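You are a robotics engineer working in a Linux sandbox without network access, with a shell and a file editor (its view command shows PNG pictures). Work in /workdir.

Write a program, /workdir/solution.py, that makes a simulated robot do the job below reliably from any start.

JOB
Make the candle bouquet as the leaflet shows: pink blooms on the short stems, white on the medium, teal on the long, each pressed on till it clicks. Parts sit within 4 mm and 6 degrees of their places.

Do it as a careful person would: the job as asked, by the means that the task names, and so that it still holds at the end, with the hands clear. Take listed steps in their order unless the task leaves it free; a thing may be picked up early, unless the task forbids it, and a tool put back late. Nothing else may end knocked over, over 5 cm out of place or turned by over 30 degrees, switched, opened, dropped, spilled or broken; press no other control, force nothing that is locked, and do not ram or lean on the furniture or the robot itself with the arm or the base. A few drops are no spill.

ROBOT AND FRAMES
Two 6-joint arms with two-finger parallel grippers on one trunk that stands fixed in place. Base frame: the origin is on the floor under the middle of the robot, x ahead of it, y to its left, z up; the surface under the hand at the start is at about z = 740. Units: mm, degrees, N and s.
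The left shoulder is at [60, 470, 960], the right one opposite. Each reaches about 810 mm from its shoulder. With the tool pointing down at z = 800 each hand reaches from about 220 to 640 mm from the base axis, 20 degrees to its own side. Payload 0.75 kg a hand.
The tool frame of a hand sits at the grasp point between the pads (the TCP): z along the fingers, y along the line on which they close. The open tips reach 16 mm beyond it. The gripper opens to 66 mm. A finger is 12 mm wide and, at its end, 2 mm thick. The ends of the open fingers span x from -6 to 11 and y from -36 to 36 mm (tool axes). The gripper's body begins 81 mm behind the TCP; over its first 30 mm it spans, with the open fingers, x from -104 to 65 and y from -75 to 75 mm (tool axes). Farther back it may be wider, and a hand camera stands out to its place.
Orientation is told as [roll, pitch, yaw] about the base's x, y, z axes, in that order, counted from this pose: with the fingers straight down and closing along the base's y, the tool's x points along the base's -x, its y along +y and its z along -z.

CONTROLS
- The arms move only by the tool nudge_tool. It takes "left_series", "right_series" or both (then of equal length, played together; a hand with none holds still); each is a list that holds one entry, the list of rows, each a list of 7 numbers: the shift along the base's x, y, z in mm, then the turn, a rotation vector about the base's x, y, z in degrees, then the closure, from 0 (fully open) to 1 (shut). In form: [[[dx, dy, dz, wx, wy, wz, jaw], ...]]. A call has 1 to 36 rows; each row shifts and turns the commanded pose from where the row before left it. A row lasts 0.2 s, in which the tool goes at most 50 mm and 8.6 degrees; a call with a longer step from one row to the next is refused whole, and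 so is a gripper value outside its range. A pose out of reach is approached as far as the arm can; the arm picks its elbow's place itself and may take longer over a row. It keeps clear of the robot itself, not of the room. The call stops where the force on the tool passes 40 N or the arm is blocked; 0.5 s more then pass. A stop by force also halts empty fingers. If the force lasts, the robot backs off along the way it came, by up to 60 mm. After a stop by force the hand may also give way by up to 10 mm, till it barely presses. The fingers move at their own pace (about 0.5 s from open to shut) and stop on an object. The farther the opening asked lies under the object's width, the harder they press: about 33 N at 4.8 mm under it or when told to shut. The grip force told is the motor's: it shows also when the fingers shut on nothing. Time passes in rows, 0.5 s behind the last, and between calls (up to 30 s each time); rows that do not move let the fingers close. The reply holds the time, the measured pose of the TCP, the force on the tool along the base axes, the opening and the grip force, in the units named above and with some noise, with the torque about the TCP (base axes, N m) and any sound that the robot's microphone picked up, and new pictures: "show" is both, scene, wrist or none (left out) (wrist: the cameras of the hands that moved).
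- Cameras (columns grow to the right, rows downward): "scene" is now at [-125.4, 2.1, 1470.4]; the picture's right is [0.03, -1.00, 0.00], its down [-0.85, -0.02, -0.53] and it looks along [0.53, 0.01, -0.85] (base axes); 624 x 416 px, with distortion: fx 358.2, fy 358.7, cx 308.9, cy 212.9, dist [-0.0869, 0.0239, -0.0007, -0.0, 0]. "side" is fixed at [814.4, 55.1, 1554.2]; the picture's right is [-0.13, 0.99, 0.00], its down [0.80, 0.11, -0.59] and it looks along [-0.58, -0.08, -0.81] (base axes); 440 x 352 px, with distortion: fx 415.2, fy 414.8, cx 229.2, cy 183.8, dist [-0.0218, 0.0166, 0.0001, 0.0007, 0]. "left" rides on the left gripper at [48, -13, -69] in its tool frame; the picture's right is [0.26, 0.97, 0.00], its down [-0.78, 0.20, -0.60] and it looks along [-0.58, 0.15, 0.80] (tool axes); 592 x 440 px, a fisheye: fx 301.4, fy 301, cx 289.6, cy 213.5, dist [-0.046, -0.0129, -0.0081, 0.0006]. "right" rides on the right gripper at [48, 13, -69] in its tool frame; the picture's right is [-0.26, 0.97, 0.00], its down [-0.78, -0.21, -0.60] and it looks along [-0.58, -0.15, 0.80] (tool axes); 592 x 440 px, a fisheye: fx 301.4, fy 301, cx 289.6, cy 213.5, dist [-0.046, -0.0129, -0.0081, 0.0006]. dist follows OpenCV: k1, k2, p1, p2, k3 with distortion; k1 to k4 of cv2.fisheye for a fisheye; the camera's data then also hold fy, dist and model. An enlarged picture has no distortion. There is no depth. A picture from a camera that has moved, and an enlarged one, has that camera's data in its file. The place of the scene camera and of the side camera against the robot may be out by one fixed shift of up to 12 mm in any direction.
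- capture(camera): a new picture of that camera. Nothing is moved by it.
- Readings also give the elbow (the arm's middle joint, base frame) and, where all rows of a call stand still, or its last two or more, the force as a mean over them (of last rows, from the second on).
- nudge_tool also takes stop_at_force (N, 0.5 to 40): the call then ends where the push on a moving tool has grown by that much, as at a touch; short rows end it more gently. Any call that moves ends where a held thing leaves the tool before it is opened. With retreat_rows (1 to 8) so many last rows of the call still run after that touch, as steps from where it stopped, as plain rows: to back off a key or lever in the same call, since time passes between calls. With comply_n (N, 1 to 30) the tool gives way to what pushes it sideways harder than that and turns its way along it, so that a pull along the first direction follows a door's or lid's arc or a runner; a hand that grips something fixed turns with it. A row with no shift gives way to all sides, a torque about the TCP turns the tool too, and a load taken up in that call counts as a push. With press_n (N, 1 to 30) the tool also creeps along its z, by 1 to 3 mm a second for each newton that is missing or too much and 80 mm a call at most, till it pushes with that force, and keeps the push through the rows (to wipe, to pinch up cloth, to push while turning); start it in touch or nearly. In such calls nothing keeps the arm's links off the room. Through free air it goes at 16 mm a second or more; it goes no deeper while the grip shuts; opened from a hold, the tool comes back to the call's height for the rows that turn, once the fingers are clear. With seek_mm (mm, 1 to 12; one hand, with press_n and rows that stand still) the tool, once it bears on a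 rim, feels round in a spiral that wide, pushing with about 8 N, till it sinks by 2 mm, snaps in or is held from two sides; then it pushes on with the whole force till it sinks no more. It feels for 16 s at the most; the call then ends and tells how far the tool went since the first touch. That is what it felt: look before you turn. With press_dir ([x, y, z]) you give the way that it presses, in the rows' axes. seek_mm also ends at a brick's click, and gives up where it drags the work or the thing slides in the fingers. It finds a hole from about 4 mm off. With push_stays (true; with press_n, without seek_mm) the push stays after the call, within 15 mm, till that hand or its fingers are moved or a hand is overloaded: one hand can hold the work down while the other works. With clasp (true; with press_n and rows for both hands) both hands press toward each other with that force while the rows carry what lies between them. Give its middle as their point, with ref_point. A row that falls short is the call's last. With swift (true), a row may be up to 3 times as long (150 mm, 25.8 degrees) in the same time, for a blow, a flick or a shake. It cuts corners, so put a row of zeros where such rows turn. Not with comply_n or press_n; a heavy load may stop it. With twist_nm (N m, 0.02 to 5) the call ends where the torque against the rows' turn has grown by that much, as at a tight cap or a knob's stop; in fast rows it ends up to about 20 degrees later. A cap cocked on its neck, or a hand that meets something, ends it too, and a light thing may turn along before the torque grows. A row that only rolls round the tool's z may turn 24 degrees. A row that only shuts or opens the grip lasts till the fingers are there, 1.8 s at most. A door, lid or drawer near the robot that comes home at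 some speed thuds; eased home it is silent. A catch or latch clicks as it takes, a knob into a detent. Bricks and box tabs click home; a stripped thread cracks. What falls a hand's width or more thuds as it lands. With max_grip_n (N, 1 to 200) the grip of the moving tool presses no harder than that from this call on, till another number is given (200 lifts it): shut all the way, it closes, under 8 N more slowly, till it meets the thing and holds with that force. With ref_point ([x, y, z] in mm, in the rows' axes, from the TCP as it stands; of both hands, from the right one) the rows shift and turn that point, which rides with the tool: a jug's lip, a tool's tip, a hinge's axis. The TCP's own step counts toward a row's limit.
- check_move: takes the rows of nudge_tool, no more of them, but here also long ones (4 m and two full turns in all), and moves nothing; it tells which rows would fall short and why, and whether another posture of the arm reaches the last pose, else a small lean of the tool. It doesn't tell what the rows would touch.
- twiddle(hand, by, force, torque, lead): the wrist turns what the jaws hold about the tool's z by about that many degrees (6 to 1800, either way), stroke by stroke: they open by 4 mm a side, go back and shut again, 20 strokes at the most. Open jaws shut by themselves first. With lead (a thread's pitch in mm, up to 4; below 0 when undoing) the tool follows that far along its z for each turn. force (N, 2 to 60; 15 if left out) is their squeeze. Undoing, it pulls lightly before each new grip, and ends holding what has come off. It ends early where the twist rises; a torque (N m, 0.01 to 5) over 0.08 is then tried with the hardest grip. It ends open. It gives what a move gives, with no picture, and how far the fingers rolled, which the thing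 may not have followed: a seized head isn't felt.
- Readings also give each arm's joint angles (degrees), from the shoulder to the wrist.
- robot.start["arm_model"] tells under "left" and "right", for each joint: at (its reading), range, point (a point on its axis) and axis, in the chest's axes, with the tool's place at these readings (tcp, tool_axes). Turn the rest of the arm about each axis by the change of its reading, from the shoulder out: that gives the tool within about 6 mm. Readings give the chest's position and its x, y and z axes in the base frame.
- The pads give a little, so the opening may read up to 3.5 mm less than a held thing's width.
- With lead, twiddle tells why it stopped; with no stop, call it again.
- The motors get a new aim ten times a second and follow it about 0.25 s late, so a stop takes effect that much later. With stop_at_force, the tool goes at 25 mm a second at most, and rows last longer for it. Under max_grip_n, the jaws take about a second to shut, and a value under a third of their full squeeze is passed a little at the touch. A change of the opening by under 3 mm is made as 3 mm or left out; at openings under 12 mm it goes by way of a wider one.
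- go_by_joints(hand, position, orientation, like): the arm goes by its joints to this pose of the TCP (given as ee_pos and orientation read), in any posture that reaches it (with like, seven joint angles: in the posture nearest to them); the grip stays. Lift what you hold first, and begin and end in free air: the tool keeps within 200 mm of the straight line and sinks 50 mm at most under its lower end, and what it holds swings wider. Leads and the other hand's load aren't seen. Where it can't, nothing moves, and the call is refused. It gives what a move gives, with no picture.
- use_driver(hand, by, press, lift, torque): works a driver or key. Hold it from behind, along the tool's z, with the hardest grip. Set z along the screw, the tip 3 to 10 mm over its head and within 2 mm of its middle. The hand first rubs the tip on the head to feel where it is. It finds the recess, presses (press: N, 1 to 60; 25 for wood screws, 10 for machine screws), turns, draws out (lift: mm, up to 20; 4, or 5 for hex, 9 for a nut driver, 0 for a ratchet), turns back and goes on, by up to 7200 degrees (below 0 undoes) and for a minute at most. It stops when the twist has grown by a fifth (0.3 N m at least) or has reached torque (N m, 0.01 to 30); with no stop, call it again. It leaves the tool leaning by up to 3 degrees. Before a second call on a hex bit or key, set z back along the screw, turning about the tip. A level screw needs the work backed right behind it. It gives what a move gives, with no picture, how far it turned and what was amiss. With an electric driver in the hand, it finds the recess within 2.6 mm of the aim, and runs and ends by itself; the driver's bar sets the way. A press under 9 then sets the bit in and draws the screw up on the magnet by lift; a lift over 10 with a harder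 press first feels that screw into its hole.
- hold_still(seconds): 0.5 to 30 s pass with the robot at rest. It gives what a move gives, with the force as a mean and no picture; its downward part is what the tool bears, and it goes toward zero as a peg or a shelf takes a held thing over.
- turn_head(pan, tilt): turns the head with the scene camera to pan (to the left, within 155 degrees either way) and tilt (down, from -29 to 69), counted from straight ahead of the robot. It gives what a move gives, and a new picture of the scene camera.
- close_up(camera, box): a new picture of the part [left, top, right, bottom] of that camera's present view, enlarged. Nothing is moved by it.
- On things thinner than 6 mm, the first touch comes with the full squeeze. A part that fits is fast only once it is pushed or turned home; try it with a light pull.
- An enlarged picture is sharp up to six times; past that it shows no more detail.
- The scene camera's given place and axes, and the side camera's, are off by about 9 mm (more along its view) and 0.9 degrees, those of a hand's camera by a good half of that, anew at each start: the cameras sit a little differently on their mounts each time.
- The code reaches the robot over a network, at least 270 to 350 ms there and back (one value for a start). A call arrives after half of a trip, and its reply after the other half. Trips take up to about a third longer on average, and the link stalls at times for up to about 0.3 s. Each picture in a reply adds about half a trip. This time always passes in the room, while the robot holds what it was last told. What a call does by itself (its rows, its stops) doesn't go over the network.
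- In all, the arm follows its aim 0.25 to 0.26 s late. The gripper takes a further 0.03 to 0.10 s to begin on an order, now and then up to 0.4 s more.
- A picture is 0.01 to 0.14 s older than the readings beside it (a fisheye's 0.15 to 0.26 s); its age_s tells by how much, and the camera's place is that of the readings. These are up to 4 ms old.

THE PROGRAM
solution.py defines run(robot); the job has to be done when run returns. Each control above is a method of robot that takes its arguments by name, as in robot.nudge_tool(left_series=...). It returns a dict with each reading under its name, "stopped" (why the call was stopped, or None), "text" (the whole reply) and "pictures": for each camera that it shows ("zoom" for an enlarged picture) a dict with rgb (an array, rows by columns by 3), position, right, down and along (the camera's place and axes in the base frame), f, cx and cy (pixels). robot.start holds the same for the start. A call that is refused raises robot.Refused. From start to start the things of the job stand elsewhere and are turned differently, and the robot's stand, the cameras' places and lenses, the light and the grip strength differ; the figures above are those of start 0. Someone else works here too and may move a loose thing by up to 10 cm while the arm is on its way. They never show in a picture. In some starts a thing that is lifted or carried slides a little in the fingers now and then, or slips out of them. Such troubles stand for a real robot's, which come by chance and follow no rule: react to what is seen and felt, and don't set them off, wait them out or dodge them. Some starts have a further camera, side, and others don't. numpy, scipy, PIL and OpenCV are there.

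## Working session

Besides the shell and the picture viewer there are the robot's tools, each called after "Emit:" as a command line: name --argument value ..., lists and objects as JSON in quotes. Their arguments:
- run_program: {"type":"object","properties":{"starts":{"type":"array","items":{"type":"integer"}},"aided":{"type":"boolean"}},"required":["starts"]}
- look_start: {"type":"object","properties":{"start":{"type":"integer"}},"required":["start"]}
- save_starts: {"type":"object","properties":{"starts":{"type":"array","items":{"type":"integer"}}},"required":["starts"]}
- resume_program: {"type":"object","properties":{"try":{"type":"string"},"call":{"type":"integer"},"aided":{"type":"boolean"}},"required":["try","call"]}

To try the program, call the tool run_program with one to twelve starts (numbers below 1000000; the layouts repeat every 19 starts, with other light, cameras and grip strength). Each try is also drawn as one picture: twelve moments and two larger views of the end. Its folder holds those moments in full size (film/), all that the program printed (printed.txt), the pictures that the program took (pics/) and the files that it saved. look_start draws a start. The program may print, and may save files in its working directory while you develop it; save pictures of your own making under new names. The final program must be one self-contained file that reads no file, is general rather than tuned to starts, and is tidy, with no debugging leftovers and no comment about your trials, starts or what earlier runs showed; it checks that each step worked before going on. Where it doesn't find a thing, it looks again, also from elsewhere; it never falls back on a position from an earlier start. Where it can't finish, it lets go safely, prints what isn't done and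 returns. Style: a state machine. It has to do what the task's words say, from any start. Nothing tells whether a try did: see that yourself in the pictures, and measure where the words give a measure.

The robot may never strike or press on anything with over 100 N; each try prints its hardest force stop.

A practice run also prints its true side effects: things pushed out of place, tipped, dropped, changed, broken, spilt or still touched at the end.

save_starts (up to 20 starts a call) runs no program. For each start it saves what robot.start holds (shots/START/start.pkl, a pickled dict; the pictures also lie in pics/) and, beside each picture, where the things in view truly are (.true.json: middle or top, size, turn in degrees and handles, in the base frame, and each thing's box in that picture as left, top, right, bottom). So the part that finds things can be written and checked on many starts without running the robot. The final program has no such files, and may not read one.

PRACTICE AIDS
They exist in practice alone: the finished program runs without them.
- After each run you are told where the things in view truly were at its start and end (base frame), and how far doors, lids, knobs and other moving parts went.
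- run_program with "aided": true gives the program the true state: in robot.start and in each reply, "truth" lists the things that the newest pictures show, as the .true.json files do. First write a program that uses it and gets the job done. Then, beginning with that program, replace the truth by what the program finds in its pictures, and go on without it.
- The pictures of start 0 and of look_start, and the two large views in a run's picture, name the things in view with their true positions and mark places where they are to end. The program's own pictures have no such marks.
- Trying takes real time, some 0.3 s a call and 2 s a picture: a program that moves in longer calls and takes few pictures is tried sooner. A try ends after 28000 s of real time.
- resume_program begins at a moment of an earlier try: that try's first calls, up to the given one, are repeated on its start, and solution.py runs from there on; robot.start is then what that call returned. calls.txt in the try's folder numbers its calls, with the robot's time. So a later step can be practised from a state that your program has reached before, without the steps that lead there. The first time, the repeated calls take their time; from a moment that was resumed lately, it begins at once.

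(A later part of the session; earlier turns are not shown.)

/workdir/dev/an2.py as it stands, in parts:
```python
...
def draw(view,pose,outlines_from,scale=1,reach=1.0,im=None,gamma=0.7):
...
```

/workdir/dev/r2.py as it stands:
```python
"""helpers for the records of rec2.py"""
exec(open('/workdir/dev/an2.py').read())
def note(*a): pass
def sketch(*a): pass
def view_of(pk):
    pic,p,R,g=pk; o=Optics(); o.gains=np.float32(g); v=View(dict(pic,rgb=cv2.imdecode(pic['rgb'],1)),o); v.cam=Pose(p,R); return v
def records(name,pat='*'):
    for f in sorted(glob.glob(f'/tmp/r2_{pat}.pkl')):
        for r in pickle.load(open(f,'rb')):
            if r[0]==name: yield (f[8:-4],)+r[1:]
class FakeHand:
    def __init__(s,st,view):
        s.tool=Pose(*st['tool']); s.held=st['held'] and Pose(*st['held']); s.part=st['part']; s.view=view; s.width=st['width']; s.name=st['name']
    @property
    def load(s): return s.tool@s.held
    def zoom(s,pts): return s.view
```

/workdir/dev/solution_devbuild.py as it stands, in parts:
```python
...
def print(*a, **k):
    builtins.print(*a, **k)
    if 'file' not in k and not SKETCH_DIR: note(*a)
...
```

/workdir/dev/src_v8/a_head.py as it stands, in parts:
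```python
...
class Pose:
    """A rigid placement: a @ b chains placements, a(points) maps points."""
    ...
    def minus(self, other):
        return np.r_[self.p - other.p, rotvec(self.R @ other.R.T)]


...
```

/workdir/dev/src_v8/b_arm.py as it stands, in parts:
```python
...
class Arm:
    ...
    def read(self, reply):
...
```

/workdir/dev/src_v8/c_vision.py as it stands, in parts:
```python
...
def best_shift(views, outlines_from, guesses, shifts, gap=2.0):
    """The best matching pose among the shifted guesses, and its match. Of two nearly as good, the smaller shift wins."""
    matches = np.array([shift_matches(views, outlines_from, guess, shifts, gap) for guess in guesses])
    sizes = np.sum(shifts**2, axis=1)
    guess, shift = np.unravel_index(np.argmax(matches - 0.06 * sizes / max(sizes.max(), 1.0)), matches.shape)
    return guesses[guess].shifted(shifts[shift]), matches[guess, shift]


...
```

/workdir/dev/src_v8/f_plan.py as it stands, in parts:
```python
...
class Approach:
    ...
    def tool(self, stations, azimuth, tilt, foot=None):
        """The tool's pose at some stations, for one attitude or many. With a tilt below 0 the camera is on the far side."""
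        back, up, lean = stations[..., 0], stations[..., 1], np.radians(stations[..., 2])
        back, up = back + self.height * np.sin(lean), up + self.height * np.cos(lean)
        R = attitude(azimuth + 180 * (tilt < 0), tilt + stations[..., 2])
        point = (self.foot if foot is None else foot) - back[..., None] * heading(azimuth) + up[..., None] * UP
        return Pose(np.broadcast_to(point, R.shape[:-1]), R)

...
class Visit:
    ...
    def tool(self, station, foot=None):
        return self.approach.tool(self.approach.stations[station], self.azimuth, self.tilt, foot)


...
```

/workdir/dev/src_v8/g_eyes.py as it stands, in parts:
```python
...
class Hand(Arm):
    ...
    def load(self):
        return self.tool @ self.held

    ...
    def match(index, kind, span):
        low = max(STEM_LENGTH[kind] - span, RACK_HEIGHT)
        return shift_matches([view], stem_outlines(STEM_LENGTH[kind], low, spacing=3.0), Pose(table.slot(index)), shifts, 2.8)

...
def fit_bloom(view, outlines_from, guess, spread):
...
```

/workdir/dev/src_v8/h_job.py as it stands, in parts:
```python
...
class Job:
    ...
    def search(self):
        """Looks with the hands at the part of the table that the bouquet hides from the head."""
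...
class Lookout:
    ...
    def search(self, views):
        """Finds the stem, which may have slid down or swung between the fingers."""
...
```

```bash
cd /workdir && cat > dev/t_held2.py <<'E'
exec(open('/workdir/dev/r2.py').read())
import time
def new(hand):
    view = hand.zoom(None)
    fits = []
    for reach, swings in ((3, (0, -5, 5)), (12, (0, -5, 5, -10, 10, -16, 16, -23, 23, -30, 30))):
        guesses = [hand.tool @ Pose(R=rot([0, swing, 0])) @ hand.held for swing in swings]
        along = range(-reach, reach + 1)
        slides = np.array(list(itertools.product(along, np.arange(-3, 3.1, 1.5), along))) @ hand.tool.R.T
        guess, m = best_shift([view], bloom_outlines, guesses, slides, gap=0.8)
        fits.append(fit_bloom(view, bloom_outlines, guess, [3, 3, 3, 3, 3, 1])); fits[-1].m=m
        if fits[0].share > 0.7: break
    return fits
for run,call,views,st,a,r,held,truth in records('see_held_bloom',sys.argv[1]):
    h=FakeHand(st,view_of(views[0])); t=time.time()
    fits=new(h)
    print(run,call,st['part'],'old',Pose(*held).minus(h.held)[:5],'| new',*[((h.tool.inv()@f.pose).minus(h.held)[:5],f.count,round(f.share,2),round(f.m,2)) for f in fits],round(time.time()-t,1))
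    if '034' in run:
        for i,f in enumerate(fits): cv2.imwrite(f'/tmp/held_{call}_{i}.png',draw(h.view,f.pose,bloom_outlines))
E
python3 dev/t_held2.py '03*' | sed 's/array//g; s/np.float64//g'
```

```text
031_start63 128 pink old [-0.98 -0.21  0.65  0.43 -0.09] | new (([-0.98, -0.21,  0.65,  0.43, -0.09]), 103, (0.93), (0.96)) 0.1
031_start63 166 pink old [-0.18 -0.28  0.02 -0.01  0.19] | new (([-0.18, -0.28,  0.02, -0.01,  0.19]), 99, (0.93), (0.95)) 0.1
031_start63 300 white old [-0.23  0.55  0.34 -0.32 -0.04] | new (([-0.23,  0.55,  0.34, -0.32, -0.05]), 108, (0.93), (0.94)) 0.1
031_start63 342 white old [ 0.06 -0.53  0.18  0.3   0.18] | new (([ 0.06, -0.53,  0.18,  0.3 ,  0.18]), 103, (0.96), (0.97)) 0.1
031_start63 424 teal old [-1.06 -0.03  0.9   0.64 -0.43] | new (([-1.06, -0.03,  0.9 ,  0.64, -0.43]), 78, (0.87), (0.95)) 0.1
031_start64 141 pink old [ 1.7   0.23  1.96  0.82 -0.78] | new (([ 1.7 ,  0.23,  1.96,  0.82, -0.78]), 108, (0.92), (0.96)) 0.1
031_start64 183 pink old [-0.69  0.12 -0.27 -0.85 -0.18] | new (([-0.69,  0.12, -0.27, -0.85, -0.18]), 107, (0.92), (1.0)) 0.1
031_start64 314 white old [ 2.29 -0.24  2.16  0.49 -4.47] | new (([ 2.28, -0.23,  2.16,  0.48, -4.47]), 105, (0.9), (0.94)) 0.1
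031_start64 352 white old [ 0.31 -0.23  0.45  0.18 -1.33] | new (([ 0.31, -0.23,  0.45,  0.18, -1.33]), 100, (0.86), (0.99)) 0.1
031_start64 438 teal old [-0.37  0.67  1.11 -0.79  0.52] | new (([-0.42,  0.66,  1.15, -0.74,  0.34]), 95, (0.67), (0.93)) (([-0.37,  0.67,  1.11, -0.79,  0.52]), 96, (0.67), (0.93)) 0.9
031_start65 116 pink old [-0.8   0.24  0.43 -0.01 -0.26] | new (([-0.8 ,  0.24,  0.43, -0.01, -0.25]), 103, (0.94), (0.93)) 0.1
031_start65 152 pink old [-0.53  0.19  0.86 -0.41 -0.13] | new (([-0.53,  0.19,  0.86, -0.41, -0.13]), 103, (0.97), (0.98)) 0.1
031_start65 274 white old [-0.9  -0.04  0.76  0.44 -0.03] | new (([-0.9 , -0.04,  0.76,  0.44, -0.03]), 104, (0.91), (0.97)) 0.1
031_start65 317 white old [ 0.03  0.18  0.14 -0.12  0.18] | new (([ 0.03,  0.18,  0.14, -0.12,  0.18]), 106, (0.95), (0.97)) 0.1
031_start65 396 teal old [-0.55  0.25  0.91 -0.27 -0.2 ] | new (([-0.55,  0.25,  0.91, -0.28, -0.21]), 83, (0.91), (0.9)) 0.1
034_start79 130 pink old [ 7.62 -0.54 -9.21  0.63  6.41] | new (([-0.06,  2.53,  0.09, -0.14,  0.03]), 104, (0.95), (0.96)) 0.1
034_start79 162 pink old [-14.08   0.67 -10.1    0.39  -2.32] | new (([-0.7,  0. ,  1.6,  0. , -5. ]), 0, 0.0, (0.01)) (([-12.59,   1.64,  -7.78,  -0.67,  10.13]), 16, (0.13), (0.23)) 0.7
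034_start79 191 pink old [0. 0. 0. 0. 0.] | new (([-3.8 ,  0.94,  0.93, -1.36,  4.13]), 17, (0.12), (0.23)) (([-5.46, -0.05, -0.26,  1.03, -7.64]), 19, (0.15), (0.34)) 0.9
034_start79 203 pink old [0. 0. 0. 0. 0.] | new (([-4.32,  0.56, -0.02, -0.07, -1.77]), 17, (0.13), (0.26)) (([-8.24,  1.86,  5.53, -0.4 , -7.98]), 26, (0.2), (0.36)) 0.9
034_start79 212 pink old [ -4.92   0.4   -5.2   -1.68 -19.56] | new (([-3.79,  0.76, -2.55, -0.82, -1.16]), 26, (0.2), (0.28)) (([ -4.92,   0.4 ,  -5.2 ,  -1.68, -19.56]), 43, (0.39), (0.4)) 0.9
034_start79 227 pink old [0. 0. 0. 0. 0.] | new (([-0.9 ,  0.32,  0.89, -0.08,  2.93]), 32, (0.24), (0.32)) (([-2.92,  1.35,  6.82,  0.45,  8.5 ]), 28, (0.21), (0.36)) 0.8
034_start79 238 pink old [0. 0. 0. 0. 0.] | new (([-1.19,  0.61,  0.64, -0.18,  2.82]), 32, (0.24), (0.32)) (([-2.44,  1.32,  5.14,  1.74,  8.39]), 29, (0.22), (0.37)) 0.8
034_start79 248 pink old [0. 0. 0. 0. 0.] | new (([-0.98,  0.89,  0.78, -0.99,  2.95]), 34, (0.26), (0.32)) (([-1.32,  0.99,  3.27,  1.03,  8.07]), 28, (0.22), (0.37)) 0.8
034_start79 257 pink old [0. 0. 0. 0. 0.] | new (([-1.49,  0.63, -2.48, -0.08,  3.38]), 30, (0.24), (0.32)) (([-0.49,  0.19, -2.29,  0.03,  8.01]), 27, (0.21), (0.39)) 0.8
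034_start79 264 pink old [0. 0. 0. 0. 0.] | new (([-2.97,  0.97, -0.41, -0.14,  3.61]), 33, (0.26), (0.31)) (([-2.55,  1.16,  0.53,  1.1 ,  8.35]), 23, (0.18), (0.36)) 0.8
034_start79 267 pink old [0. 0. 0. 0. 0.] | new (([-1.77,  0.34, -3.24,  0.22,  3.17]), 32, (0.26), (0.32)) (([-0.96,  0.19, -2.55, -0.09,  8.16]), 25, (0.2), (0.37)) 0.8
```

```bash
cd /workdir && python3 dev/t_held2.py '02[89]*' | sed 's/array//g; s/np.float64//g'
```

```text
029_start41 123 pink old [-0.48  0.45  0.61  0.18 -0.64] | new (([-0.48,  0.45,  0.61,  0.18, -0.64]), 106, (0.93), (0.93)) 0.1
029_start41 167 pink old [-0.79  0.35  0.55 -0.4  -0.33] | new (([-0.79,  0.35,  0.55, -0.4 , -0.33]), 107, (0.91), (0.99)) 0.1
029_start41 301 white old [-0.4   0.22  0.37  0.25 -0.64] | new (([-0.4 ,  0.22,  0.37,  0.25, -0.64]), 105, (0.9), (0.99)) 0.1
029_start41 341 white old [ 1.05  0.5   1.25 -1.15 -0.68] | new (([ 1.05,  0.5 ,  1.25, -1.15, -0.68]), 102, (0.93), (0.96)) 0.1
029_start41 428 teal old [-0.23  0.12  0.31  0.75 -0.  ] | new (([-0.23,  0.12,  0.31,  0.75, -0.  ]), 107, (0.93), (0.97)) 0.1
029_start43 120 pink old [-0.91 -0.36  0.86 -0.05  0.08] | new (([-0.91, -0.36,  0.86, -0.05,  0.08]), 103, (0.9), (0.99)) 0.1
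029_start43 156 pink old [ 0.24 -0.6  -0.07  0.06  0.09] | new (([ 0.24, -0.6 , -0.07,  0.06,  0.09]), 103, (0.92), (0.98)) 0.1
029_start43 280 white old [-1.92 -0.56  0.02  0.7  -0.21] | new (([-1.92, -0.56,  0.02,  0.7 , -0.21]), 101, (0.91), (0.94)) 0.1
029_start43 321 white old [-1.81 -0.68  0.93  0.34 -0.89] | new (([-1.81, -0.68,  0.93,  0.34, -0.89]), 92, (0.93), (0.91)) 0.1
029_start43 402 teal old [-0.33 -0.33 -0.11 -0.02 -0.27] | new (([-0.33, -0.33, -0.11, -0.02, -0.27]), 97, (0.9), (0.99)) 0.1
029_start44 122 pink old [-0.38  0.57 -0.09 -1.07 -0.33] | new (([-0.38,  0.57, -0.09, -1.07, -0.33]), 107, (0.96), (0.98)) 0.1
029_start44 162 pink old [ 0.48 -0.48 -0.93  1.74 -0.01] | new (([ 0.48, -0.48, -0.93,  1.74, -0.01]), 102, (0.94), (0.95)) 0.1
029_start45 132 pink old [-0.23  0.98  1.03 -0.36 -1.5 ] | new (([-0.21,  0.99,  1.03, -0.38, -1.4 ]), 109, (0.94), (0.94)) 0.1
029_start45 174 pink old [-0.08  0.34 -0.35 -1.27  0.17] | new (([-0.08,  0.34, -0.35, -1.27,  0.17]), 111, (0.97), (1.0)) 0.1
029_start45 311 white old [ 0.76  0.33 -0.43 -0.35  2.83] | new (([ 0.76,  0.33, -0.43, -0.35,  2.83]), 100, (0.7), (0.97)) (([ 0.76,  0.33, -0.43, -0.35,  2.83]), 100, (0.7), (0.97)) 1.0
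029_start45 349 white old [-0.76 -0.09  0.59 -0.04  1.2 ] | new (([-0.76, -0.09,  0.59, -0.04,  1.2 ]), 98, (0.81), (0.97)) 0.1
029_start45 438 teal old [ 0.46  0.44 -0.21 -0.73  1.65] | new (([ 0.46,  0.44, -0.21, -0.73,  1.65]), 94, (0.75), (0.95)) 0.1
029_start46 114 pink old [-0.05  0.1   0.09 -0.2   0.27] | new (([-0.05,  0.1 ,  0.09, -0.2 ,  0.27]), 108, (0.94), (0.96)) 0.1
029_start46 153 pink old [-1.26  0.05  1.26 -0.16 -0.63] | new (([-1.27,  0.04,  1.25, -0.14, -0.7 ]), 101, (0.97), (0.99)) 0.1
029_start46 278 white old [-0.57 -0.    1.08  0.02 -0.15] | new (([-0.57, -0.  ,  1.08,  0.02, -0.15]), 105, (0.93), (0.99)) 0.1
029_start46 320 white old [-0.38  0.1   0.36 -0.64  0.02] | new (([-0.38,  0.1 ,  0.36, -0.64,  0.02]), 107, (0.94), (0.97)) 0.1
029_start46 400 teal old [-0.68  0.03  0.33 -0.17 -0.24] | new (([-0.68,  0.03,  0.33, -0.17, -0.24]), 82, (0.91), (0.95)) 0.1
029_start47 114 pink old [-0.4   0.03  0.26 -0.46  0.09] | new (([-0.4 ,  0.03,  0.26, -0.46,  0.09]), 104, (0.89), (0.98)) 0.1
029_start47 156 pink old [ 0.59  0.61  0.04 -0.84  1.3 ] | new (([ 0.59,  0.61,  0.04, -0.84,  1.3 ]), 99, (0.79), (0.92)) 0.1
029_start47 285 white old [ 0.6  -0.1   0.08 -0.03  0.36] | new (([ 0.6 , -0.1 ,  0.08, -0.03,  0.36]), 109, (0.92), (0.99)) 0.1
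029_start47 326 white old [-1.62  0.36  0.64 -1.09 -0.05] | new (([-1.62,  0.36,  0.64, -1.09, -0.05]), 109, (0.92), (0.99)) 0.1
029_start47 415 teal old [ 1.35 -0.02  0.91  0.22 -0.53] | new (([ 1.35, -0.02,  0.91,  0.22, -0.53]), 102, (0.86), (0.94)) 0.1
029_start48 119 pink old [-1.23 -0.23 -0.01  0.28 -0.62] | new (([-1.23, -0.23, -0.01,  0.28, -0.62]), 108, (0.97), (1.0)) 0.1
029_start48 158 pink old [-0.87  0.18  0.56  0.57 -0.32] | new (([-0.87,  0.18,  0.56,  0.57, -0.32]), 106, (0.93), (0.96)) 0.1
029_start48 301 white old [ 3.17  1.08  1.54 -0.15  0.12] | new (([ 3.14,  1.09,  1.55, -0.16, -0.01]), 104, (0.91), (0.93)) 0.1
029_start48 342 white old [-1.06  0.47  0.24  0.16  0.59] | new (([-1.06,  0.47,  0.24,  0.16,  0.59]), 109, (0.93), (0.98)) 0.1
029_start48 428 teal old [-0.01  0.43 -0.1  -0.34  0.08] | new (([-0.  ,  0.43, -0.1 , -0.37,  0.14]), 101, (0.91), (0.95)) 0.1
029_start49 123 pink old [ 0.39  0.05 -0.24  0.01  0.21] | new (([ 0.39,  0.05, -0.24,  0.01,  0.21]), 107, (0.9), (1.0)) 0.1
029_start49 162 pink old [-0.79 -0.49  0.83  0.75  0.04] | new (([-0.79, -0.49,  0.83,  0.75,  0.04]), 100, (0.89), (0.94)) 0.1
029_start49 294 white old [0.89 0.49 0.08 0.14 0.63] | new (([0.89, 0.49, 0.08, 0.14, 0.64]), 106, (0.9), (0.97)) 0.1
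029_start49 335 white old [-0.38 -0.05 -0.15  0.55 -0.49] | new (([-0.38, -0.05, -0.15,  0.55, -0.49]), 105, (0.96), (0.98)) 0.1
029_start49 432 teal old [-0.94  0.18  2.27 -0.3  -3.82] | new (([-0.94,  0.18,  2.27, -0.3 , -3.82]), 96, (0.7), (0.94)) 0.1
029_start50 126 pink old [-0.26  0.37 -0.05 -0.71 -0.66] | new (([-0.26,  0.37, -0.05, -0.71, -0.66]), 112, (0.94), (0.97)) 0.1
029_start50 167 pink old [-1.54  0.36  0.89 -0.41 -0.44] | new (([-1.54,  0.36,  0.89, -0.41, -0.44]), 110, (0.93), (0.98)) 0.1
029_start50 304 white old [-0.09  0.56  0.08 -0.1  -0.14] | new (([-0.09,  0.56,  0.08, -0.1 , -0.14]), 109, (0.96), (0.97)) 0.1
029_start50 344 white old [-0.49  0.8   0.03 -0.38  0.2 ] | new (([-0.49,  0.8 ,  0.03, -0.38,  0.2 ]), 102, (0.87), (0.95)) 0.1
029_start50 538 teal old [-0.84  0.49  0.43 -1.24  1.71] | new (([-0.84,  0.49,  0.43, -1.24,  1.71]), 91, (0.64), (0.93)) (([-0.84,  0.49,  0.43, -1.24,  1.71]), 91, (0.64), (0.93)) 0.9
029_start51 124 pink old [ 0.61 -0.07 -0.27 -1.08  2.64] | new (([ 0.61, -0.07, -0.27, -1.08,  2.64]), 96, (0.82), (0.94)) 0.1
029_start51 162 pink old [-0.87  0.02  1.46 -0.58 -1.67] | new (([-0.87,  0.02,  1.46, -0.58, -1.67]), 97, (0.92), (0.95)) 0.1
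029_start51 289 white old [ 0.01  0.65  0.39 -1.84  2.01] | new (([ 0.01,  0.65,  0.39, -1.84,  2.01]), 105, (0.89), (0.97)) 0.1
029_start51 332 white old [ 0.33  0.25  0.15 -0.51  0.8 ] | new (([ 0.33,  0.25,  0.15, -0.51,  0.8 ]), 103, (0.94), (0.97)) 0.1
029_start51 418 teal old [-0.3   0.07 -0.22 -0.28  0.83] | new (([-0.3 ,  0.07, -0.22, -0.28,  0.83]), 97, (0.83), (0.95)) 0.1
029_start52 122 pink old [-0.06 -0.1  -0.36 -0.43 -0.03] | new (([-0.06, -0.1 , -0.35, -0.43,  0.  ]), 106, (0.93), (0.96)) 0.1
029_start52 163 pink old [-0.02  0.15  0.05 -0.45  0.07] | new (([-0.02,  0.15,  0.05, -0.45,  0.07]), 108, (0.96), (0.98)) 0.1
029_start52 291 white old [-0.02  0.2   0.01 -0.69  0.14] | new (([-0.02,  0.2 ,  0.  , -0.69,  0.14]), 108, (0.95), (1.0)) 0.1
029_start52 330 white old [ 0.06  0.14 -0.14 -0.06  0.18] | new (([ 0.06,  0.14, -0.14, -0.06,  0.18]), 108, (0.97), (0.99)) 0.1
029_start52 428 teal old [-0.62  0.12  0.12 -0.27  0.16] | new (([-0.62,  0.12,  0.12, -0.27,  0.16]), 107, (0.94), (0.97)) 0.1
```

```bash
cd /workdir && python3 - <<'E'
import glob,re,numpy as np
E=[];S=[];odd=[]
for f in sorted(glob.glob('runs/0[23]*_start*/notes.txt')):
    if f[5:8]<'021': continue
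    L=open(f).read().split('\n')
    for i,l in enumerate(L):
        if '] engaged' in l:
            z=lambda s:[float(v) for v in re.search(r'\[([^\]]*)\]',s.split('] ',1)[1]).group(1).split()][2]
            j=i+1; zs=[]; snap=False
            while j<len(L) and ('] press' in L[j] or 'reply' in L[j]):
                if '] press' in L[j]: zs.append(z(L[j])); snap|='snap' in L[j]
                j+=1
            if snap: E.append(z(l)); S.append((min(zs[:-1]) if len(zs)>1 else z(l),zs[-1],len(zs)))
            else: odd.append((f,z(l),zs))
E=np.array(E);S=np.array(S)
print(len(E),np.percentile(E,[0,1,5,50,95,99,100])); print(np.percentile(S,[0,1,5,50,95,99,100],axis=0))
for o in odd: print(o)
E
```

```text
289 [0.18   0.8368 1.104  2.31   3.91   4.4908 7.7   ]
[[ -2.76   -20.29     3.    ]
 [ -1.6708  -4.6812   4.    ]
 [ -0.864   -2.352    4.    ]
 [  0.07    -1.04     5.    ]
 [  0.76    -0.328    6.    ]
 [  1.1944   0.1712   6.    ]
 [  1.83     0.53     7.    ]]
('runs/034_start79/notes.txt', 11.82, [9.92, 6.72, -7.18, -30.98, -44.58, -44.88, -45.18, -45.38])
('runs/034_start79/notes.txt', 13.25, [12.45, 12.35, -5.25, -24.75, -25.05, -24.65, -24.75, -24.75])
```

```bash
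cd /workdir && python3 - <<'E'
import glob,re,numpy as np
for f in sorted(glob.glob('runs/0[23]*_start*/notes.txt')):
    if f[5:8]<'021': continue
    L=open(f).read().split('\n')
    for i,l in enumerate(L):
        if '] engaged' in l:
            z=lambda s:[float(v) for v in re.search(r'\[([^\]]*)\]',s.split('] ',1)[1]).group(1).split()][2]
            j=i+1; zs=[]; snap=False
            while j<len(L) and ('] press' in L[j] or 'reply' in L[j]):
                if '] press' in L[j]: zs.append(z(L[j])); snap|='snap' in L[j]
                j+=1
            if snap and (z(l)>4.4 or zs[-1]<-4): print(f,z(l),zs); 
            if snap and (z(l)>6 or zs[-1]<-6): print('\n'.join(x[:200] for x in L[i-6:j+6]))
E
```

```text
runs/021_start12/notes.txt 3.19 [0.89, 0.59, 0.29, 0.19, -7.11]
[401 722s] miss 26 [  6.41  29.42 -16.51   0.94  -2.32   0.25] trim [-0.22  0.33  0.27]
[404 727s] stem [-0.95 -1.48  0.98  0.01 -0.   -0.  ] 73 0.84 [1.11 0.9  0.25 0.35 0.43 1.  ]
[404 727s] miss 14 [ -3.7    1.01 -10.98  -0.18   0.23  -0.05] trim [-0.21  0.34  0.27]
[406 729s] stem [ 0.64 -0.82 -0.   -0.03 -0.   -0.  ] 89 0.85 [1.05 0.81 0.21 0.32 0.41 1.  ]
[406 729s] miss 14 [-0.32  0.6  -1.89 -0.41  0.3   0.18] trim [-0.23  0.32  0.28]
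[406 729s]    truth above [ -1.   1. 106.] tilts 1 1 world err [-0.47  7.46 -0.76]
[407 732s] engaged [-1.78  0.4   3.19 -0.21  0.2   0.22] [0.  1.1 2.9]
[408 734s] press 4.0 [-1.28 -0.    0.89 -0.08 -0.1   0.19] [-0.46 -1.    4.18] 
[409 736s] press 7.0 [-1.08 -0.    0.59 -0.   -0.17  0.19] [0.89 1.41 8.83] 
[410 738s] press 10.0 [-1.08  0.3   0.29  0.27  0.01  0.25] [ 1.11  1.71 12.72] 
[411 740s] press 13.0 [ 0.32 -0.2   0.19  0.3  -0.11 -0.42] [ 0.58  0.73 15.46] 
[412 742s]    reply nudge_tool None snap
[412 742s] press 16.0 [-1.58 -1.6  -7.11 -0.5   0.64 -0.36] [-0.22 -0.62 16.3 ] snap
[417 749s] bloom [-3.02 -2.19  3.14  0.2  -0.58  0.  ] 70 0.95 [0.51 0.43 0.33 0.54 0.54 1.  ]
[417 749s] seated [-2.92 -4.85  0.82]
[417 749s] == SURVEY
[419 755s] planter [ 0.   -0.   -0.04  0.01 -0.03 -0.  ] 130 0.86
[421 755s] survey planter [409.18  25.1 ] 2.7 rack [315.8 254. ] 0 leaflet (array([597., 117.]), 4) []
[422 755s]    errors [('pl', [6, -6])]
runs/022_start32/notes.txt 1.95 [0.45, 0.05, -0.25, -0.35, -1.75, -4.35]
runs/027_start39/notes.txt 4.17 [0.47, -0.03, -0.33, -0.53, -1.93, -15.63]
[283 580s] miss 26 [  4.52 -23.54 -16.79  -1.53  -1.2    0.05] trim [-0.85  1.27  0.63]
[287 586s] stem [-1.14  1.49  1.39  0.29  0.34 -0.  ] 102 0.99 [0.45 0.76 0.26 0.49 0.3  1.  ]
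[287 586s] miss 14 [-0.93 -1.5  -9.83  0.21  0.27 -0.05] trim [-1.    0.87  0.75]
[290 590s] stem [-0.21 -0.43 -0.33 -0.01 -0.03 -0.  ] 104 0.99 [0.44 0.75 0.22 0.49 0.29 1.  ]
[290 590s] miss 14 [-0.7  -0.82  1.13 -0.13  0.    0.01] trim [-0.98  0.88  0.73]
[290 590s]    truth above [ 1.  1. 73.] tilts 1 0 world err [-5.   -7.45  2.61]
[291 593s] engaged [-0.5  -0.68  4.17 -0.36 -0.15  0.03] [0.4 0.7 2.5]
[292 595s] press 4.0 [-1.1   0.52  0.47  0.27  0.16  0.03] [-0.83  1.45  3.26] 
[293 597s] press 7.0 [-0.3  -0.28 -0.03  0.13 -0.    0.19] [ 0.51 -0.22  9.06] 
[294 599s] press 10.0 [-0.4  -0.18 -0.33  0.13 -0.   -0.01] [-2.44  2.47 13.46] 
[295 601s] press 13.0 [ 0.5   0.02 -0.53  0.07 -0.12  0.25] [ 0.92 -0.3  15.64] 
[296 603s] press 16.0 [-0.1   1.22 -1.93  0.28 -0.1  -0.29] [ 0.51 -0.63 17.45] 
[297 605s]    reply nudge_tool None snap
[297 605s] press 19.0 [ -1.6    4.12 -15.63   1.43   0.52  -0.35] [ 2.99 -3.43 15.36] snap
[302 612s] bloom [ 0.06  0.34 -0.29  1.47  0.47  0.  ] 70 0.95 [0.4  0.63 0.34 0.49 0.48 1.  ]
[302 612s] seated [1.29 0.54 0.37]
[302 612s] == SURVEY
[304 618s] planter [ 0.08  2.48 -0.35 -0.01 -0.05 -0.02] 182 0.81
[306 618s] survey planter [433.9  -32.27] 19.5 rack [309.8 113. ] 0 leaflet (array([ 618., -100.]), 15) [('w', 316, -376), ('w', 492, -238), ('t', 340, -186)]
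[307 618s]    errors [('pl', [1, 4]), ('lo', [-1, 4]), ('wh', [1, 4]), ('wh', [0, 5]), ('te', [2, 3])]
runs/027_start39/notes.txt 1.11 [0.91, 0.21, 0.01, 0.01, -0.19, -20.29]
[477 932s] miss 14 [ 0.17 -0.   -9.46 -0.26  0.64 -0.15] trim [ 0.87  1.59 -0.69]
[481 938s] stem [ 0.61 -0.08 -0.06  0.09 -0.19 -0.  ] 102 0.98 [0.94 0.59 0.22 0.29 0.46 1.  ]
[481 938s] miss 14 [-0.05 -1.33 -1.82 -0.08 -0.04 -0.11] trim [ 0.81  1.78 -0.64]
[484 941s] stem [ 0.06  0.12  0.21  0.    0.07 -0.  ] 103 1.0 [0.97 0.63 0.22 0.31 0.48 1.  ]
[484 941s] miss 14 [-0.01 -0.62 -0.41  0.13  0.25 -0.25] trim [ 0.85  1.74 -0.67]
[484 941s]    truth above [ 0.  0. 90.] tilts 1 0 world err [-1.34  4.89  5.28]
[485 944s] engaged [-0.09 -1.18  1.11  0.05  0.1  -0.03] [0.4 2.9 2.8]
[486 946s] press 4.0 [ 0.11 -0.48  0.91  0.47 -0.19  0.04] [2.86 3.53 8.49] 
[487 948s] press 7.0 [-0.39 -1.48  0.21 -0.02  0.16 -0.33] [-2.19 -2.68  9.72] 
[488 950s] press 10.0 [-0.69 -1.18  0.01  0.    0.04  0.01] [-0.9  -0.44 13.75] 
[489 952s] press 13.0 [-0.09 -1.18  0.01  0.13  0.03 -0.43] [ 0.12  0.23 16.45] 
[490 954s] press 16.0 [-0.49 -0.98 -0.19  0.18  0.08 -0.26] [ 2.18  3.45 19.91] 
[491 956s]    reply nudge_tool None snap
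[491 956s] press 19.0 [ -2.79  -5.38 -20.29  -1.86   1.57  -0.22] [-0.06  0.44 16.91] snap
[496 963s] bloom [ 0.15  0.25 -0.43 -0.68  1.21 -0.  ] 70 0.95 [0.58 0.44 0.31 0.45 0.46 1.  ]
[496 963s] seated [ 0.39  0.36 -0.  ]
[496 963s] == SURVEY
[498 969s] planter [-0.05 -0.03 -0.35 -0.   -0.04  0.01] 150 0.76
[500 969s] survey planter [433.92 -32.29] 19.5 rack [309.8 113. ] 0 leaflet (array([ 618., -100.]), 15) [('w', 316, -376), ('t', 340, -186)]
[501 969s]    errors [('pl', [1, 4]), ('lo', [-1, 4]), ('wh', [1, 4]), ('te', [2, 3])]
runs/028_start40/notes.txt 7.7 [7.2, -1.1, -2.2]
[334 635s] miss 14 [ -0.89   1.79 -12.15  -0.09   0.17   0.06] trim [-2.6   1.85  0.94]
[338 640s] stem [ 0.07  0.25 -0.72  0.01 -0.02 -0.  ] 96 0.99 [0.64 0.56 0.31 0.37 0.43 1.  ]
[338 640s] miss 14 [-0.79  0.96 -2.72  0.25  0.1  -0.19] trim [-2.58  1.85  0.93]
[340 642s] stem [-1.51  1.34 -0.37  0.55  0.58 -0.  ] 91 0.88 [0.86 0.75 0.32 0.47 0.54 1.  ]
[340 642s] miss 14 [ 0.86 -0.08  1.6   0.58  0.48 -0.19] trim [-2.63  1.06  1.01]
[340 642s]    truth above [-3.  0. 73.] tilts 1 1 world err [ 1.95 -0.41  3.91]
[341 644s] engaged [ 0.64  0.88  7.7  -0.5  -0.28 -0.16] [-5.8  6.2  5.9]
[342 646s] press 4.0 [ 1.04  0.48  7.2  -0.07 -0.   -0.21] [-5.14  6.14  8.93] 
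[343 648s] press 7.0 [-0.26  3.28 -1.1   0.56  0.34 -0.12] [-0.72  0.65  8.69] 
[344 650s]    reply nudge_tool None snap
[344 650s] press 10.0 [ 0.54 -0.02 -2.2  -0.19 -0.47 -0.47] [ 0.32 -0.68 15.88] snap
[349 657s] bloom [-1.1   1.13  1.93 -0.46 -0.07 -0.  ] 71 0.95 [0.49 0.47 0.4  0.59 0.58 1.  ]
[349 657s] seated [-0.51  3.03  0.92]
[349 657s] == SURVEY
[351 663s] planter [ 0.    0.   -0.01  0.05  0.02 -0.01] 169 0.9
[353 663s] survey planter [444.95 -52.37] 86.3 rack [363.8 170. ] 0 leaflet (array([646.,  -9.]), -7) [('w', 402, 58), ('t', 314, -198), ('w', 576, -58)]
[354 663s]    errors [('pl', [2, 9]), ('lo', [3, 11]), ('wh', [2, 8]), ('te', [1, 8]), ('wh', [0, 5])]
runs/029_start52/notes.txt 2.06 [0.66, 0.26, 0.16, -0.24, -0.54, -4.24]
runs/030_start61/notes.txt 4.8 [0.7, 0.2, -0.1, -0.2, -1.3]
runs/031_start67/notes.txt 4.79 [0.69, -0.01, -0.11, -0.21, -1.21]
runs/032_start63/notes.txt 4.45 [1.15, 1.05, 0.75, 0.75, -0.35]
```

```bash
cd /workdir && python3 - <<'E'
import glob,pickle,numpy as np
for d in sorted(glob.glob('runs/01[345]_start*'))+sorted(glob.glob('runs/027_start39')):
    try: log=pickle.load(open(d+'/log.pkl','rb'))
    except Exception as e: print(d,e); continue
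    out=[]
    for n,k,r in log:
        if isinstance(r,dict) and 'left_gripper_force' in r:
            for h in ('left','right'):
                if 35<r[h+'_grip_width']<50 and r[h+'_gripper_force']>5: out.append(r[h+'_gripper_force'])
    print(d,len(out),out and np.percentile(out,[5,50,100]).round(1))
E
python3 - <<'E'
import glob,re,numpy as np
for f in sorted(glob.glob('/workdir/runs/0[23]*_start*/notes.txt')):
    if f[14:17]<'021': continue
    L=open(f).read().split('\n')
    o=[]
    for l in L:
        if '] press' in l and 'snap' in l:
            m=re.search(r'press (\S+) \[([^\]]*)\]',l); o.append((int(float(m.group(1))),round(float(m.group(2).split()[2]))))
    if o and max(a for a,b in o)>=19: print(f[14:-10],o)
E
```

```text
runs/013_start18 79 [29.8 32.1 33.6]
runs/013_start2 26 [24.4 25.  25.4]
runs/013_start5 0 []
runs/014_start13 75 [27.3 29.4 30.6]
runs/014_start2 93 [24.6 25.  25.8]
runs/014_start5 75 [26.9 28.6 30.2]
runs/015_start0 80 [28.9 31.  32.6]
runs/015_start1 76 [25.  26.  26.7]
runs/015_start10 84 [25.8 27.7 28.8]
runs/015_start11 81 [27.4 28.  28.5]
runs/015_start12 29 [29.7 30.8 31.5]
runs/015_start14 80 [30.4 32.6 33.5]
runs/015_start3 93 [28.2 30.6 31.5]
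runs/015_start4 81 [27.4 29.2 30.8]
runs/015_start6 77 [27.1 29.1 30.7]
runs/015_start7 71 [27.7 29.8 30.7]
runs/015_start8 83 [26.6 27.9 28.7]
runs/015_start9 73 [23.9 24.8 25.4]
runs/027_start39 138 [18.  19.8 21.8]
021_start0 [(16, -1), (19, -1), (16, -1), (16, -1), (19, -1)]
021_start12 [(19, -2), (13, -1), (19, -2), (16, -1), (16, -7)]
021_start15 [(19, -1), (16, -1), (19, -1), (19, -2), (19, -1)]
021_start16 [(19, -2), (16, -1), (13, -2), (19, -1), (16, -2)]
021_start17 [(19, -1), (13, -1), (22, -3), (16, -1), (16, -1)]
021_start18 [(16, -1), (16, -1), (16, -1), (19, -1), (19, -1)]
022_start16 [(19, -1), (16, -2), (13, -1), (13, -1), (19, -2)]
022_start18 [(16, -1), (16, -1), (16, -2), (19, -1), (16, -1)]
022_start32 [(16, -1), (16, -1), (16, -1), (19, -4), (16, -1)]
022_start34 [(19, -1), (16, -1), (16, -1), (19, -1), (19, -1)]
022_start35 [(16, -1), (13, -2), (13, -2), (19, -1), (16, -3)]
022_start36 [(13, -2), (16, -1), (19, -1), (19, -2), (13, -1)]
027_start38 [(16, -1), (16, -1), (19, -1), (16, -1)]
027_start39 [(16, -1), (19, -16), (19, -20), (16, -1), (16, -1)]
028_start37 [(19, -1), (19, 0), (19, -1), (19, -1), (19, -1)]
028_start38 [(16, -1), (16, -1), (16, 0), (19, -1), (16, -1)]
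028_start40 [(16, -2), (10, -2), (19, -1), (19, -2), (16, -1)]
029_start41 [(16, -1), (16, -1), (13, -1), (16, -2), (19, -2)]
029_start43 [(13, -1), (16, 0), (19, 0), (19, -1), (16, -1)]
029_start44 [(19, 0), (16, 0), (19, -1), (16, 0), (16, -1)]
029_start46 [(19, -1), (16, -1), (16, -1), (16, -1), (16, 0)]
029_start47 [(19, 0), (16, -1), (19, 0), (16, -1), (19, -1)]
029_start48 [(16, -1), (16, -2), (16, -4), (19, -1), (16, 0)]
029_start49 [(13, -1), (19, -1), (16, -2), (19, -1), (16, -2)]
029_start50 [(16, -1), (13, -1), (16, -1), (16, -1), (19, 0)]
029_start51 [(16, -2), (19, -2), (16, -1), (13, -1), (16, -2)]
029_start52 [(16, -1), (16, -1), (19, -4), (19, -1), (16, 0)]
030_start42 [(19, -1), (13, 0), (19, -1), (16, -1), (16, -1)]
030_start50 [(19, -1), (13, -1), (19, -1), (13, 0), (19, -1)]
030_start53 [(16, -1), (16, -1), (19, -1), (16, -1), (16, 1)]
030_start54 [(16, -2), (16, -1), (19, -2), (13, -1), (16, -1)]
030_start55 [(16, -1), (16, -1), (16, -1), (19, -1), (16, -1)]
030_start56 [(16, -1), (16, -1), (19, -2), (16, -1), (19, -1)]
030_start57 [(13, -1), (16, -2), (19, -1), (16, 0), (16, -1)]
030_start58 [(16, -2), (19, -2), (16, -1), (22, -2), (13, -1)]
030_start59 [(16, -2), (16, -1), (19, -1), (13, -1), (16, -1)]
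030_start60 [(19, -2), (16, -2), (19, -1), (16, -1), (16, -1)]
030_start61 [(19, -1), (16, -1), (19, -1), (19, -1), (19, -1)]
030_start62 [(13, -1), (16, -2), (19, -1), (13, -2), (19, -3)]
031_start59 [(19, -1), (16, -1), (16, -1), (16, -2), (16, -1)]
031_start64 [(13, -2), (16, -1), (16, -1), (16, -1), (19, -3)]
031_start65 [(19, -1), (19, -1), (16, -1), (13, -1), (19, 0)]
031_start66 [(19, -1), (16, -1), (16, -1), (19, -1), (19, -1)]
031_start67 [(16, -1), (19, -1), (19, -1), (16, -1), (16, -1)]
031_start69 [(19, 0), (19, -1), (19, -1), (13, 0), (16, -1)]
031_start70 [(16, -2), (19, -3), (19, -2), (16, -1), (19, -1)]
031_start71 [(19, -1), (16, 0), (16, -1), (16, -1), (13, 0)]
031_start72 [(16, 0), (16, -1), (16, 0), (16, -1), (19, -1)]
031_start73 [(16, -2), (16, -2), (16, -2), (19, -1), (19, -1)]
032_start59 [(19, -2), (16, -1), (19, -1), (19, -1), (16, -1)]
032_start64 [(16, -2), (16, -1), (19, -2), (16, -1), (16, -2)]
032_start65 [(16, -1), (19, -1), (16, -1), (13, -1), (16, 0)]
```

View /workdir/runs/035_start79/pics/376_left.png

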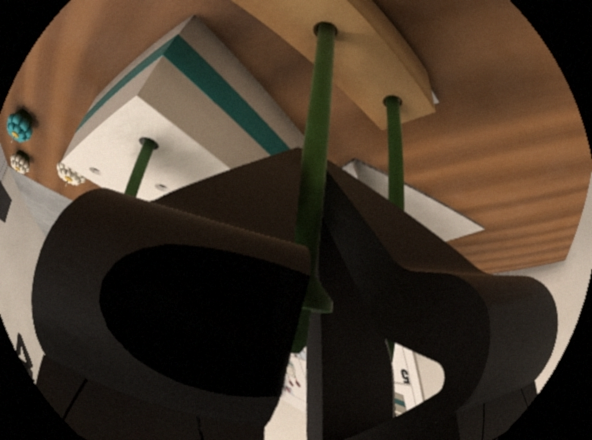

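```bash
cd /workdir && cat solution.py; cat runs/035_start79/printed.txt | head -20; cat runs/036_start79/printed.txt | head; ls runs/035_start79/pics | tail -12;  ls runs/036_start79/pics | tail -12; sed -n 320,340p runs/033_start79/calls.txt; cat runs/033_start79/printed.txt
```

```text
def run(robot):
    s = robot.start
    print({k: v for k, v in s.items() if k.startswith('left') or k in ('stopped', 'heard', 'time_s')})
    r = robot.capture(camera='left')
    print([(t['name'], t['centre'], t['tilt']) for t in r.get('truth', []) if 'stem' in t['name']])
    r = robot.capture(camera='scene')
    print([(t['name'], t['centre'], t['tilt']) for t in r.get('truth', []) if 'stem' in t['name']])
{'stopped': None, 'time_s': 647.3, 'left_ee_pos': [451.0, 147.8, 829.7], 'left_orientation': [-0.7, -31.0, -61.5], 'left_force': [1.8, -2.4, 0.3], 'left_mean force': [1.02, -1.87, -1.52], 'left_torque': [0.06, 0.23, -0.11], 'left_grip_width': 3.1, 'left_gripper_force': 20.8, 'left_joint angles': [33.8, 27.1, 0.0, 104.5, 36.0, 25.1, -57.7], 'left_elbow': [218.0, 365.1, 1199.9], "left joints allow a turn about the tool's z of": [110.0, -230.0]}
[('short stem', [423.0, 78.0, 807.0], 2), ('short stem', [473.0, -9.0, 807.0], 2), ('medium stem', [492.0, 60.0, 822.0], 0), ('medium stem', [447.0, 161.0, 808.0], 2), ('long stem', [492.0, 159.0, 822.0], 1)]
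[('short stem', [423.0, 78.0, 807.0], 2), ('short stem', [473.0, -9.0, 807.0], 2), ('medium stem', [492.0, 60.0, 822.0], 0), ('medium stem', [447.0, 161.0, 808.0], 2), ('long stem', [492.0, 159.0, 822.0], 1)]
{'stopped': None, 'time_s': 652.8, 'left_ee_pos': [453.7, 149.5, 888.3], 'left_orientation': [-0.6, -31.1, -61.5], 'left_force': [0.3, 0.0, -4.5], 'left_torque': [-0.05, -0.16, 0.06], 'left_grip_width': 0.0, 'left_gripper_force': 30.6, 'left_joint angles': [33.4, 20.7, 0.0, 101.6, 27.5, 33.1, -48.2], 'left_elbow': [195.0, 380.9, 1220.2], "left joints allow a turn about the tool's z of": [120.0, -220.0]}
[('short stem', [423.0, 78.0, 807.0], 2), ('short stem', [473.0, -9.0, 807.0], 2), ('medium stem', [492.0, 60.0, 822.0], 0), ('medium stem', [446.0, 163.0, 867.0], 7), ('long stem', [492.0, 159.0, 822.0], 1)]
[('short stem', [423.0, 78.0, 807.0], 2), ('short stem', [473.0, -9.0, 807.0], 2), ('medium stem', [492.0, 60.0, 822.0], 0), ('medium stem', [446.0, 163.0, 867.0], 7), ('long stem', [492.0, 159.0, 822.0], 1)]
376_left.json
376_left.png
377_scene.json
377_scene.png
380_left.json
380_left.png
381_scene.json
381_scene.png
320 630.5 s capture
321 634.0 s nudge_tool
322 636.1 s nudge_tool
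323 637.6 s nudge_tool
324 638.0 s close_up
325 640.4 s nudge_tool
326 640.7 s close_up
327 642.5 s nudge_tool
328 644.0 s nudge_tool
329 644.4 s close_up
330 647.3 s nudge_tool
331 649.4 s nudge_tool
332 650.9 s nudge_tool
333 652.8 s nudge_tool
334 653.9 s nudge_tool
335 655.1 s nudge_tool
336 659.3 s nudge_tool
337 659.7 s close_up
338 660.4 s close_up
339 660.9 s close_up
340 662.6 s close_up
Trouble: the bloom isn't seen well between the fingers
Trouble: the bloom doesn't click home
Trouble: the bloom isn't seen well between the fingers
Trouble: the bloom isn't seen well between the fingers
Trouble: the medium part has left the left hand
Trouble: a part that is needed isn't seen anywhere
Trouble: a part that is needed isn't seen anywhere
Trouble: a part that is needed isn't seen anywhere
Trouble: a part that is needed isn't seen anywhere
Trouble: a part that is needed isn't seen anywhere
Trouble: a part that is needed isn't seen anywhere
Trouble: a part that is needed isn't seen anywhere
Trouble: a part that is needed isn't seen anywhere
Not done: medium stem, white bloom, white bloom, long stem, teal bloom
```

View /workdir/runs/036_start79/pics/380_left.png

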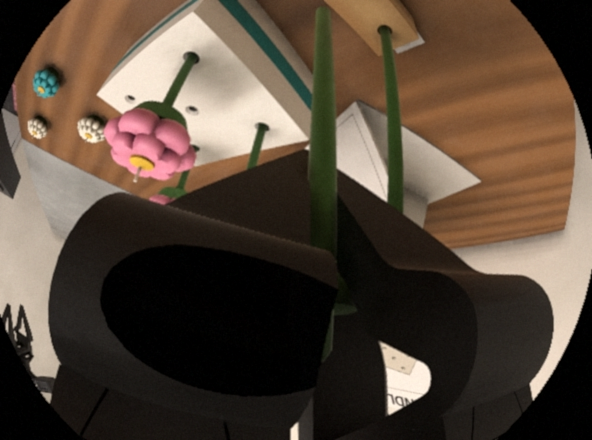

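```bash
cd /workdir && python3 - <<'E'
import glob,pickle,numpy as np,re
# widths while a stem is held, by tilt
rows=[]
for f in sorted(glob.glob('runs/0[23]*_start*/notes.txt')):
    if f[5:8]<'029': continue
    L=open(f).read().split('\n'); log=pickle.load(open(f[:-9]+'log.pkl','rb'))
    for i,l in enumerate(L):
        m=re.match(r'\[(\d+) \d+s\] move (\w+) (\w+) .*\) (\S+) (\S+) ',l)
        if m: part,hand,tilt=m.group(2),m.group(3),float(m.group(5))
        m=re.match(r'\[(\d+) \d+s\] width (\S+)',l)
        if m and part in('short','medium','long'):
            k=int(m.group(1)); w=[]
            while k<len(log):
                n,kw,r=log[k]; k+=1
                if isinstance(r,dict) and hand+'_grip_width' in r:
                    if r[hand+'_grip_width']>10: break
                    w.append(r[hand+'_grip_width'])
            rows.append((tilt,w[0],min(w),f[5:-10],part))
for t in sorted({r[0] for r in rows}):
    v=np.array([r[1:3] for r in rows if r[0]==t]); print(t,len(v),np.percentile(v[:,0],[0,10,50]),np.percentile(v[:,1],[0,10,50]))
print(sorted(rows,key=lambda r:r[2])[:12])
E
```

```text
30.0 47 [5.  5.3 5.6] [3.2  5.16 5.6 ]
35.0 69 [5.3  5.58 5.8 ] [0.   5.38 5.8 ]
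40.0 61 [5.5 5.7 6. ] [5.5 5.6 6. ]
45.0 6 [5.5 5.6 6.1] [5.5  5.5  5.85]
50.0 15 [2.8  3.44 4.6 ] [2.2 3.  4.6]
55.0 1 [2.6 2.6 2.6] [2.5 2.5 2.5]
60.0 2 [2.8  2.81 2.85] [2.6  2.62 2.7 ]
[(35.0, 5.5, 0.0, '031_start59', 'long'), (35.0, 6.0, 0.0, '031_start59', 'long'), (50.0, 2.8, 2.2, '030_start53', 'long'), (55.0, 2.6, 2.5, '031_start70', 'medium'), (60.0, 2.9, 2.6, '031_start72', 'medium'), (60.0, 2.8, 2.8, '030_start53', 'medium'), (50.0, 4.1, 3.0, '029_start51', 'short'), (50.0, 3.0, 3.0, '029_start51', 'long'), (30.0, 5.4, 3.2, '029_start42', 'short'), (50.0, 4.2, 4.2, '032_start63', 'short'), (50.0, 4.4, 4.4, '031_start63', 'short'), (50.0, 4.5, 4.5, '030_start59', 'medium')]
```

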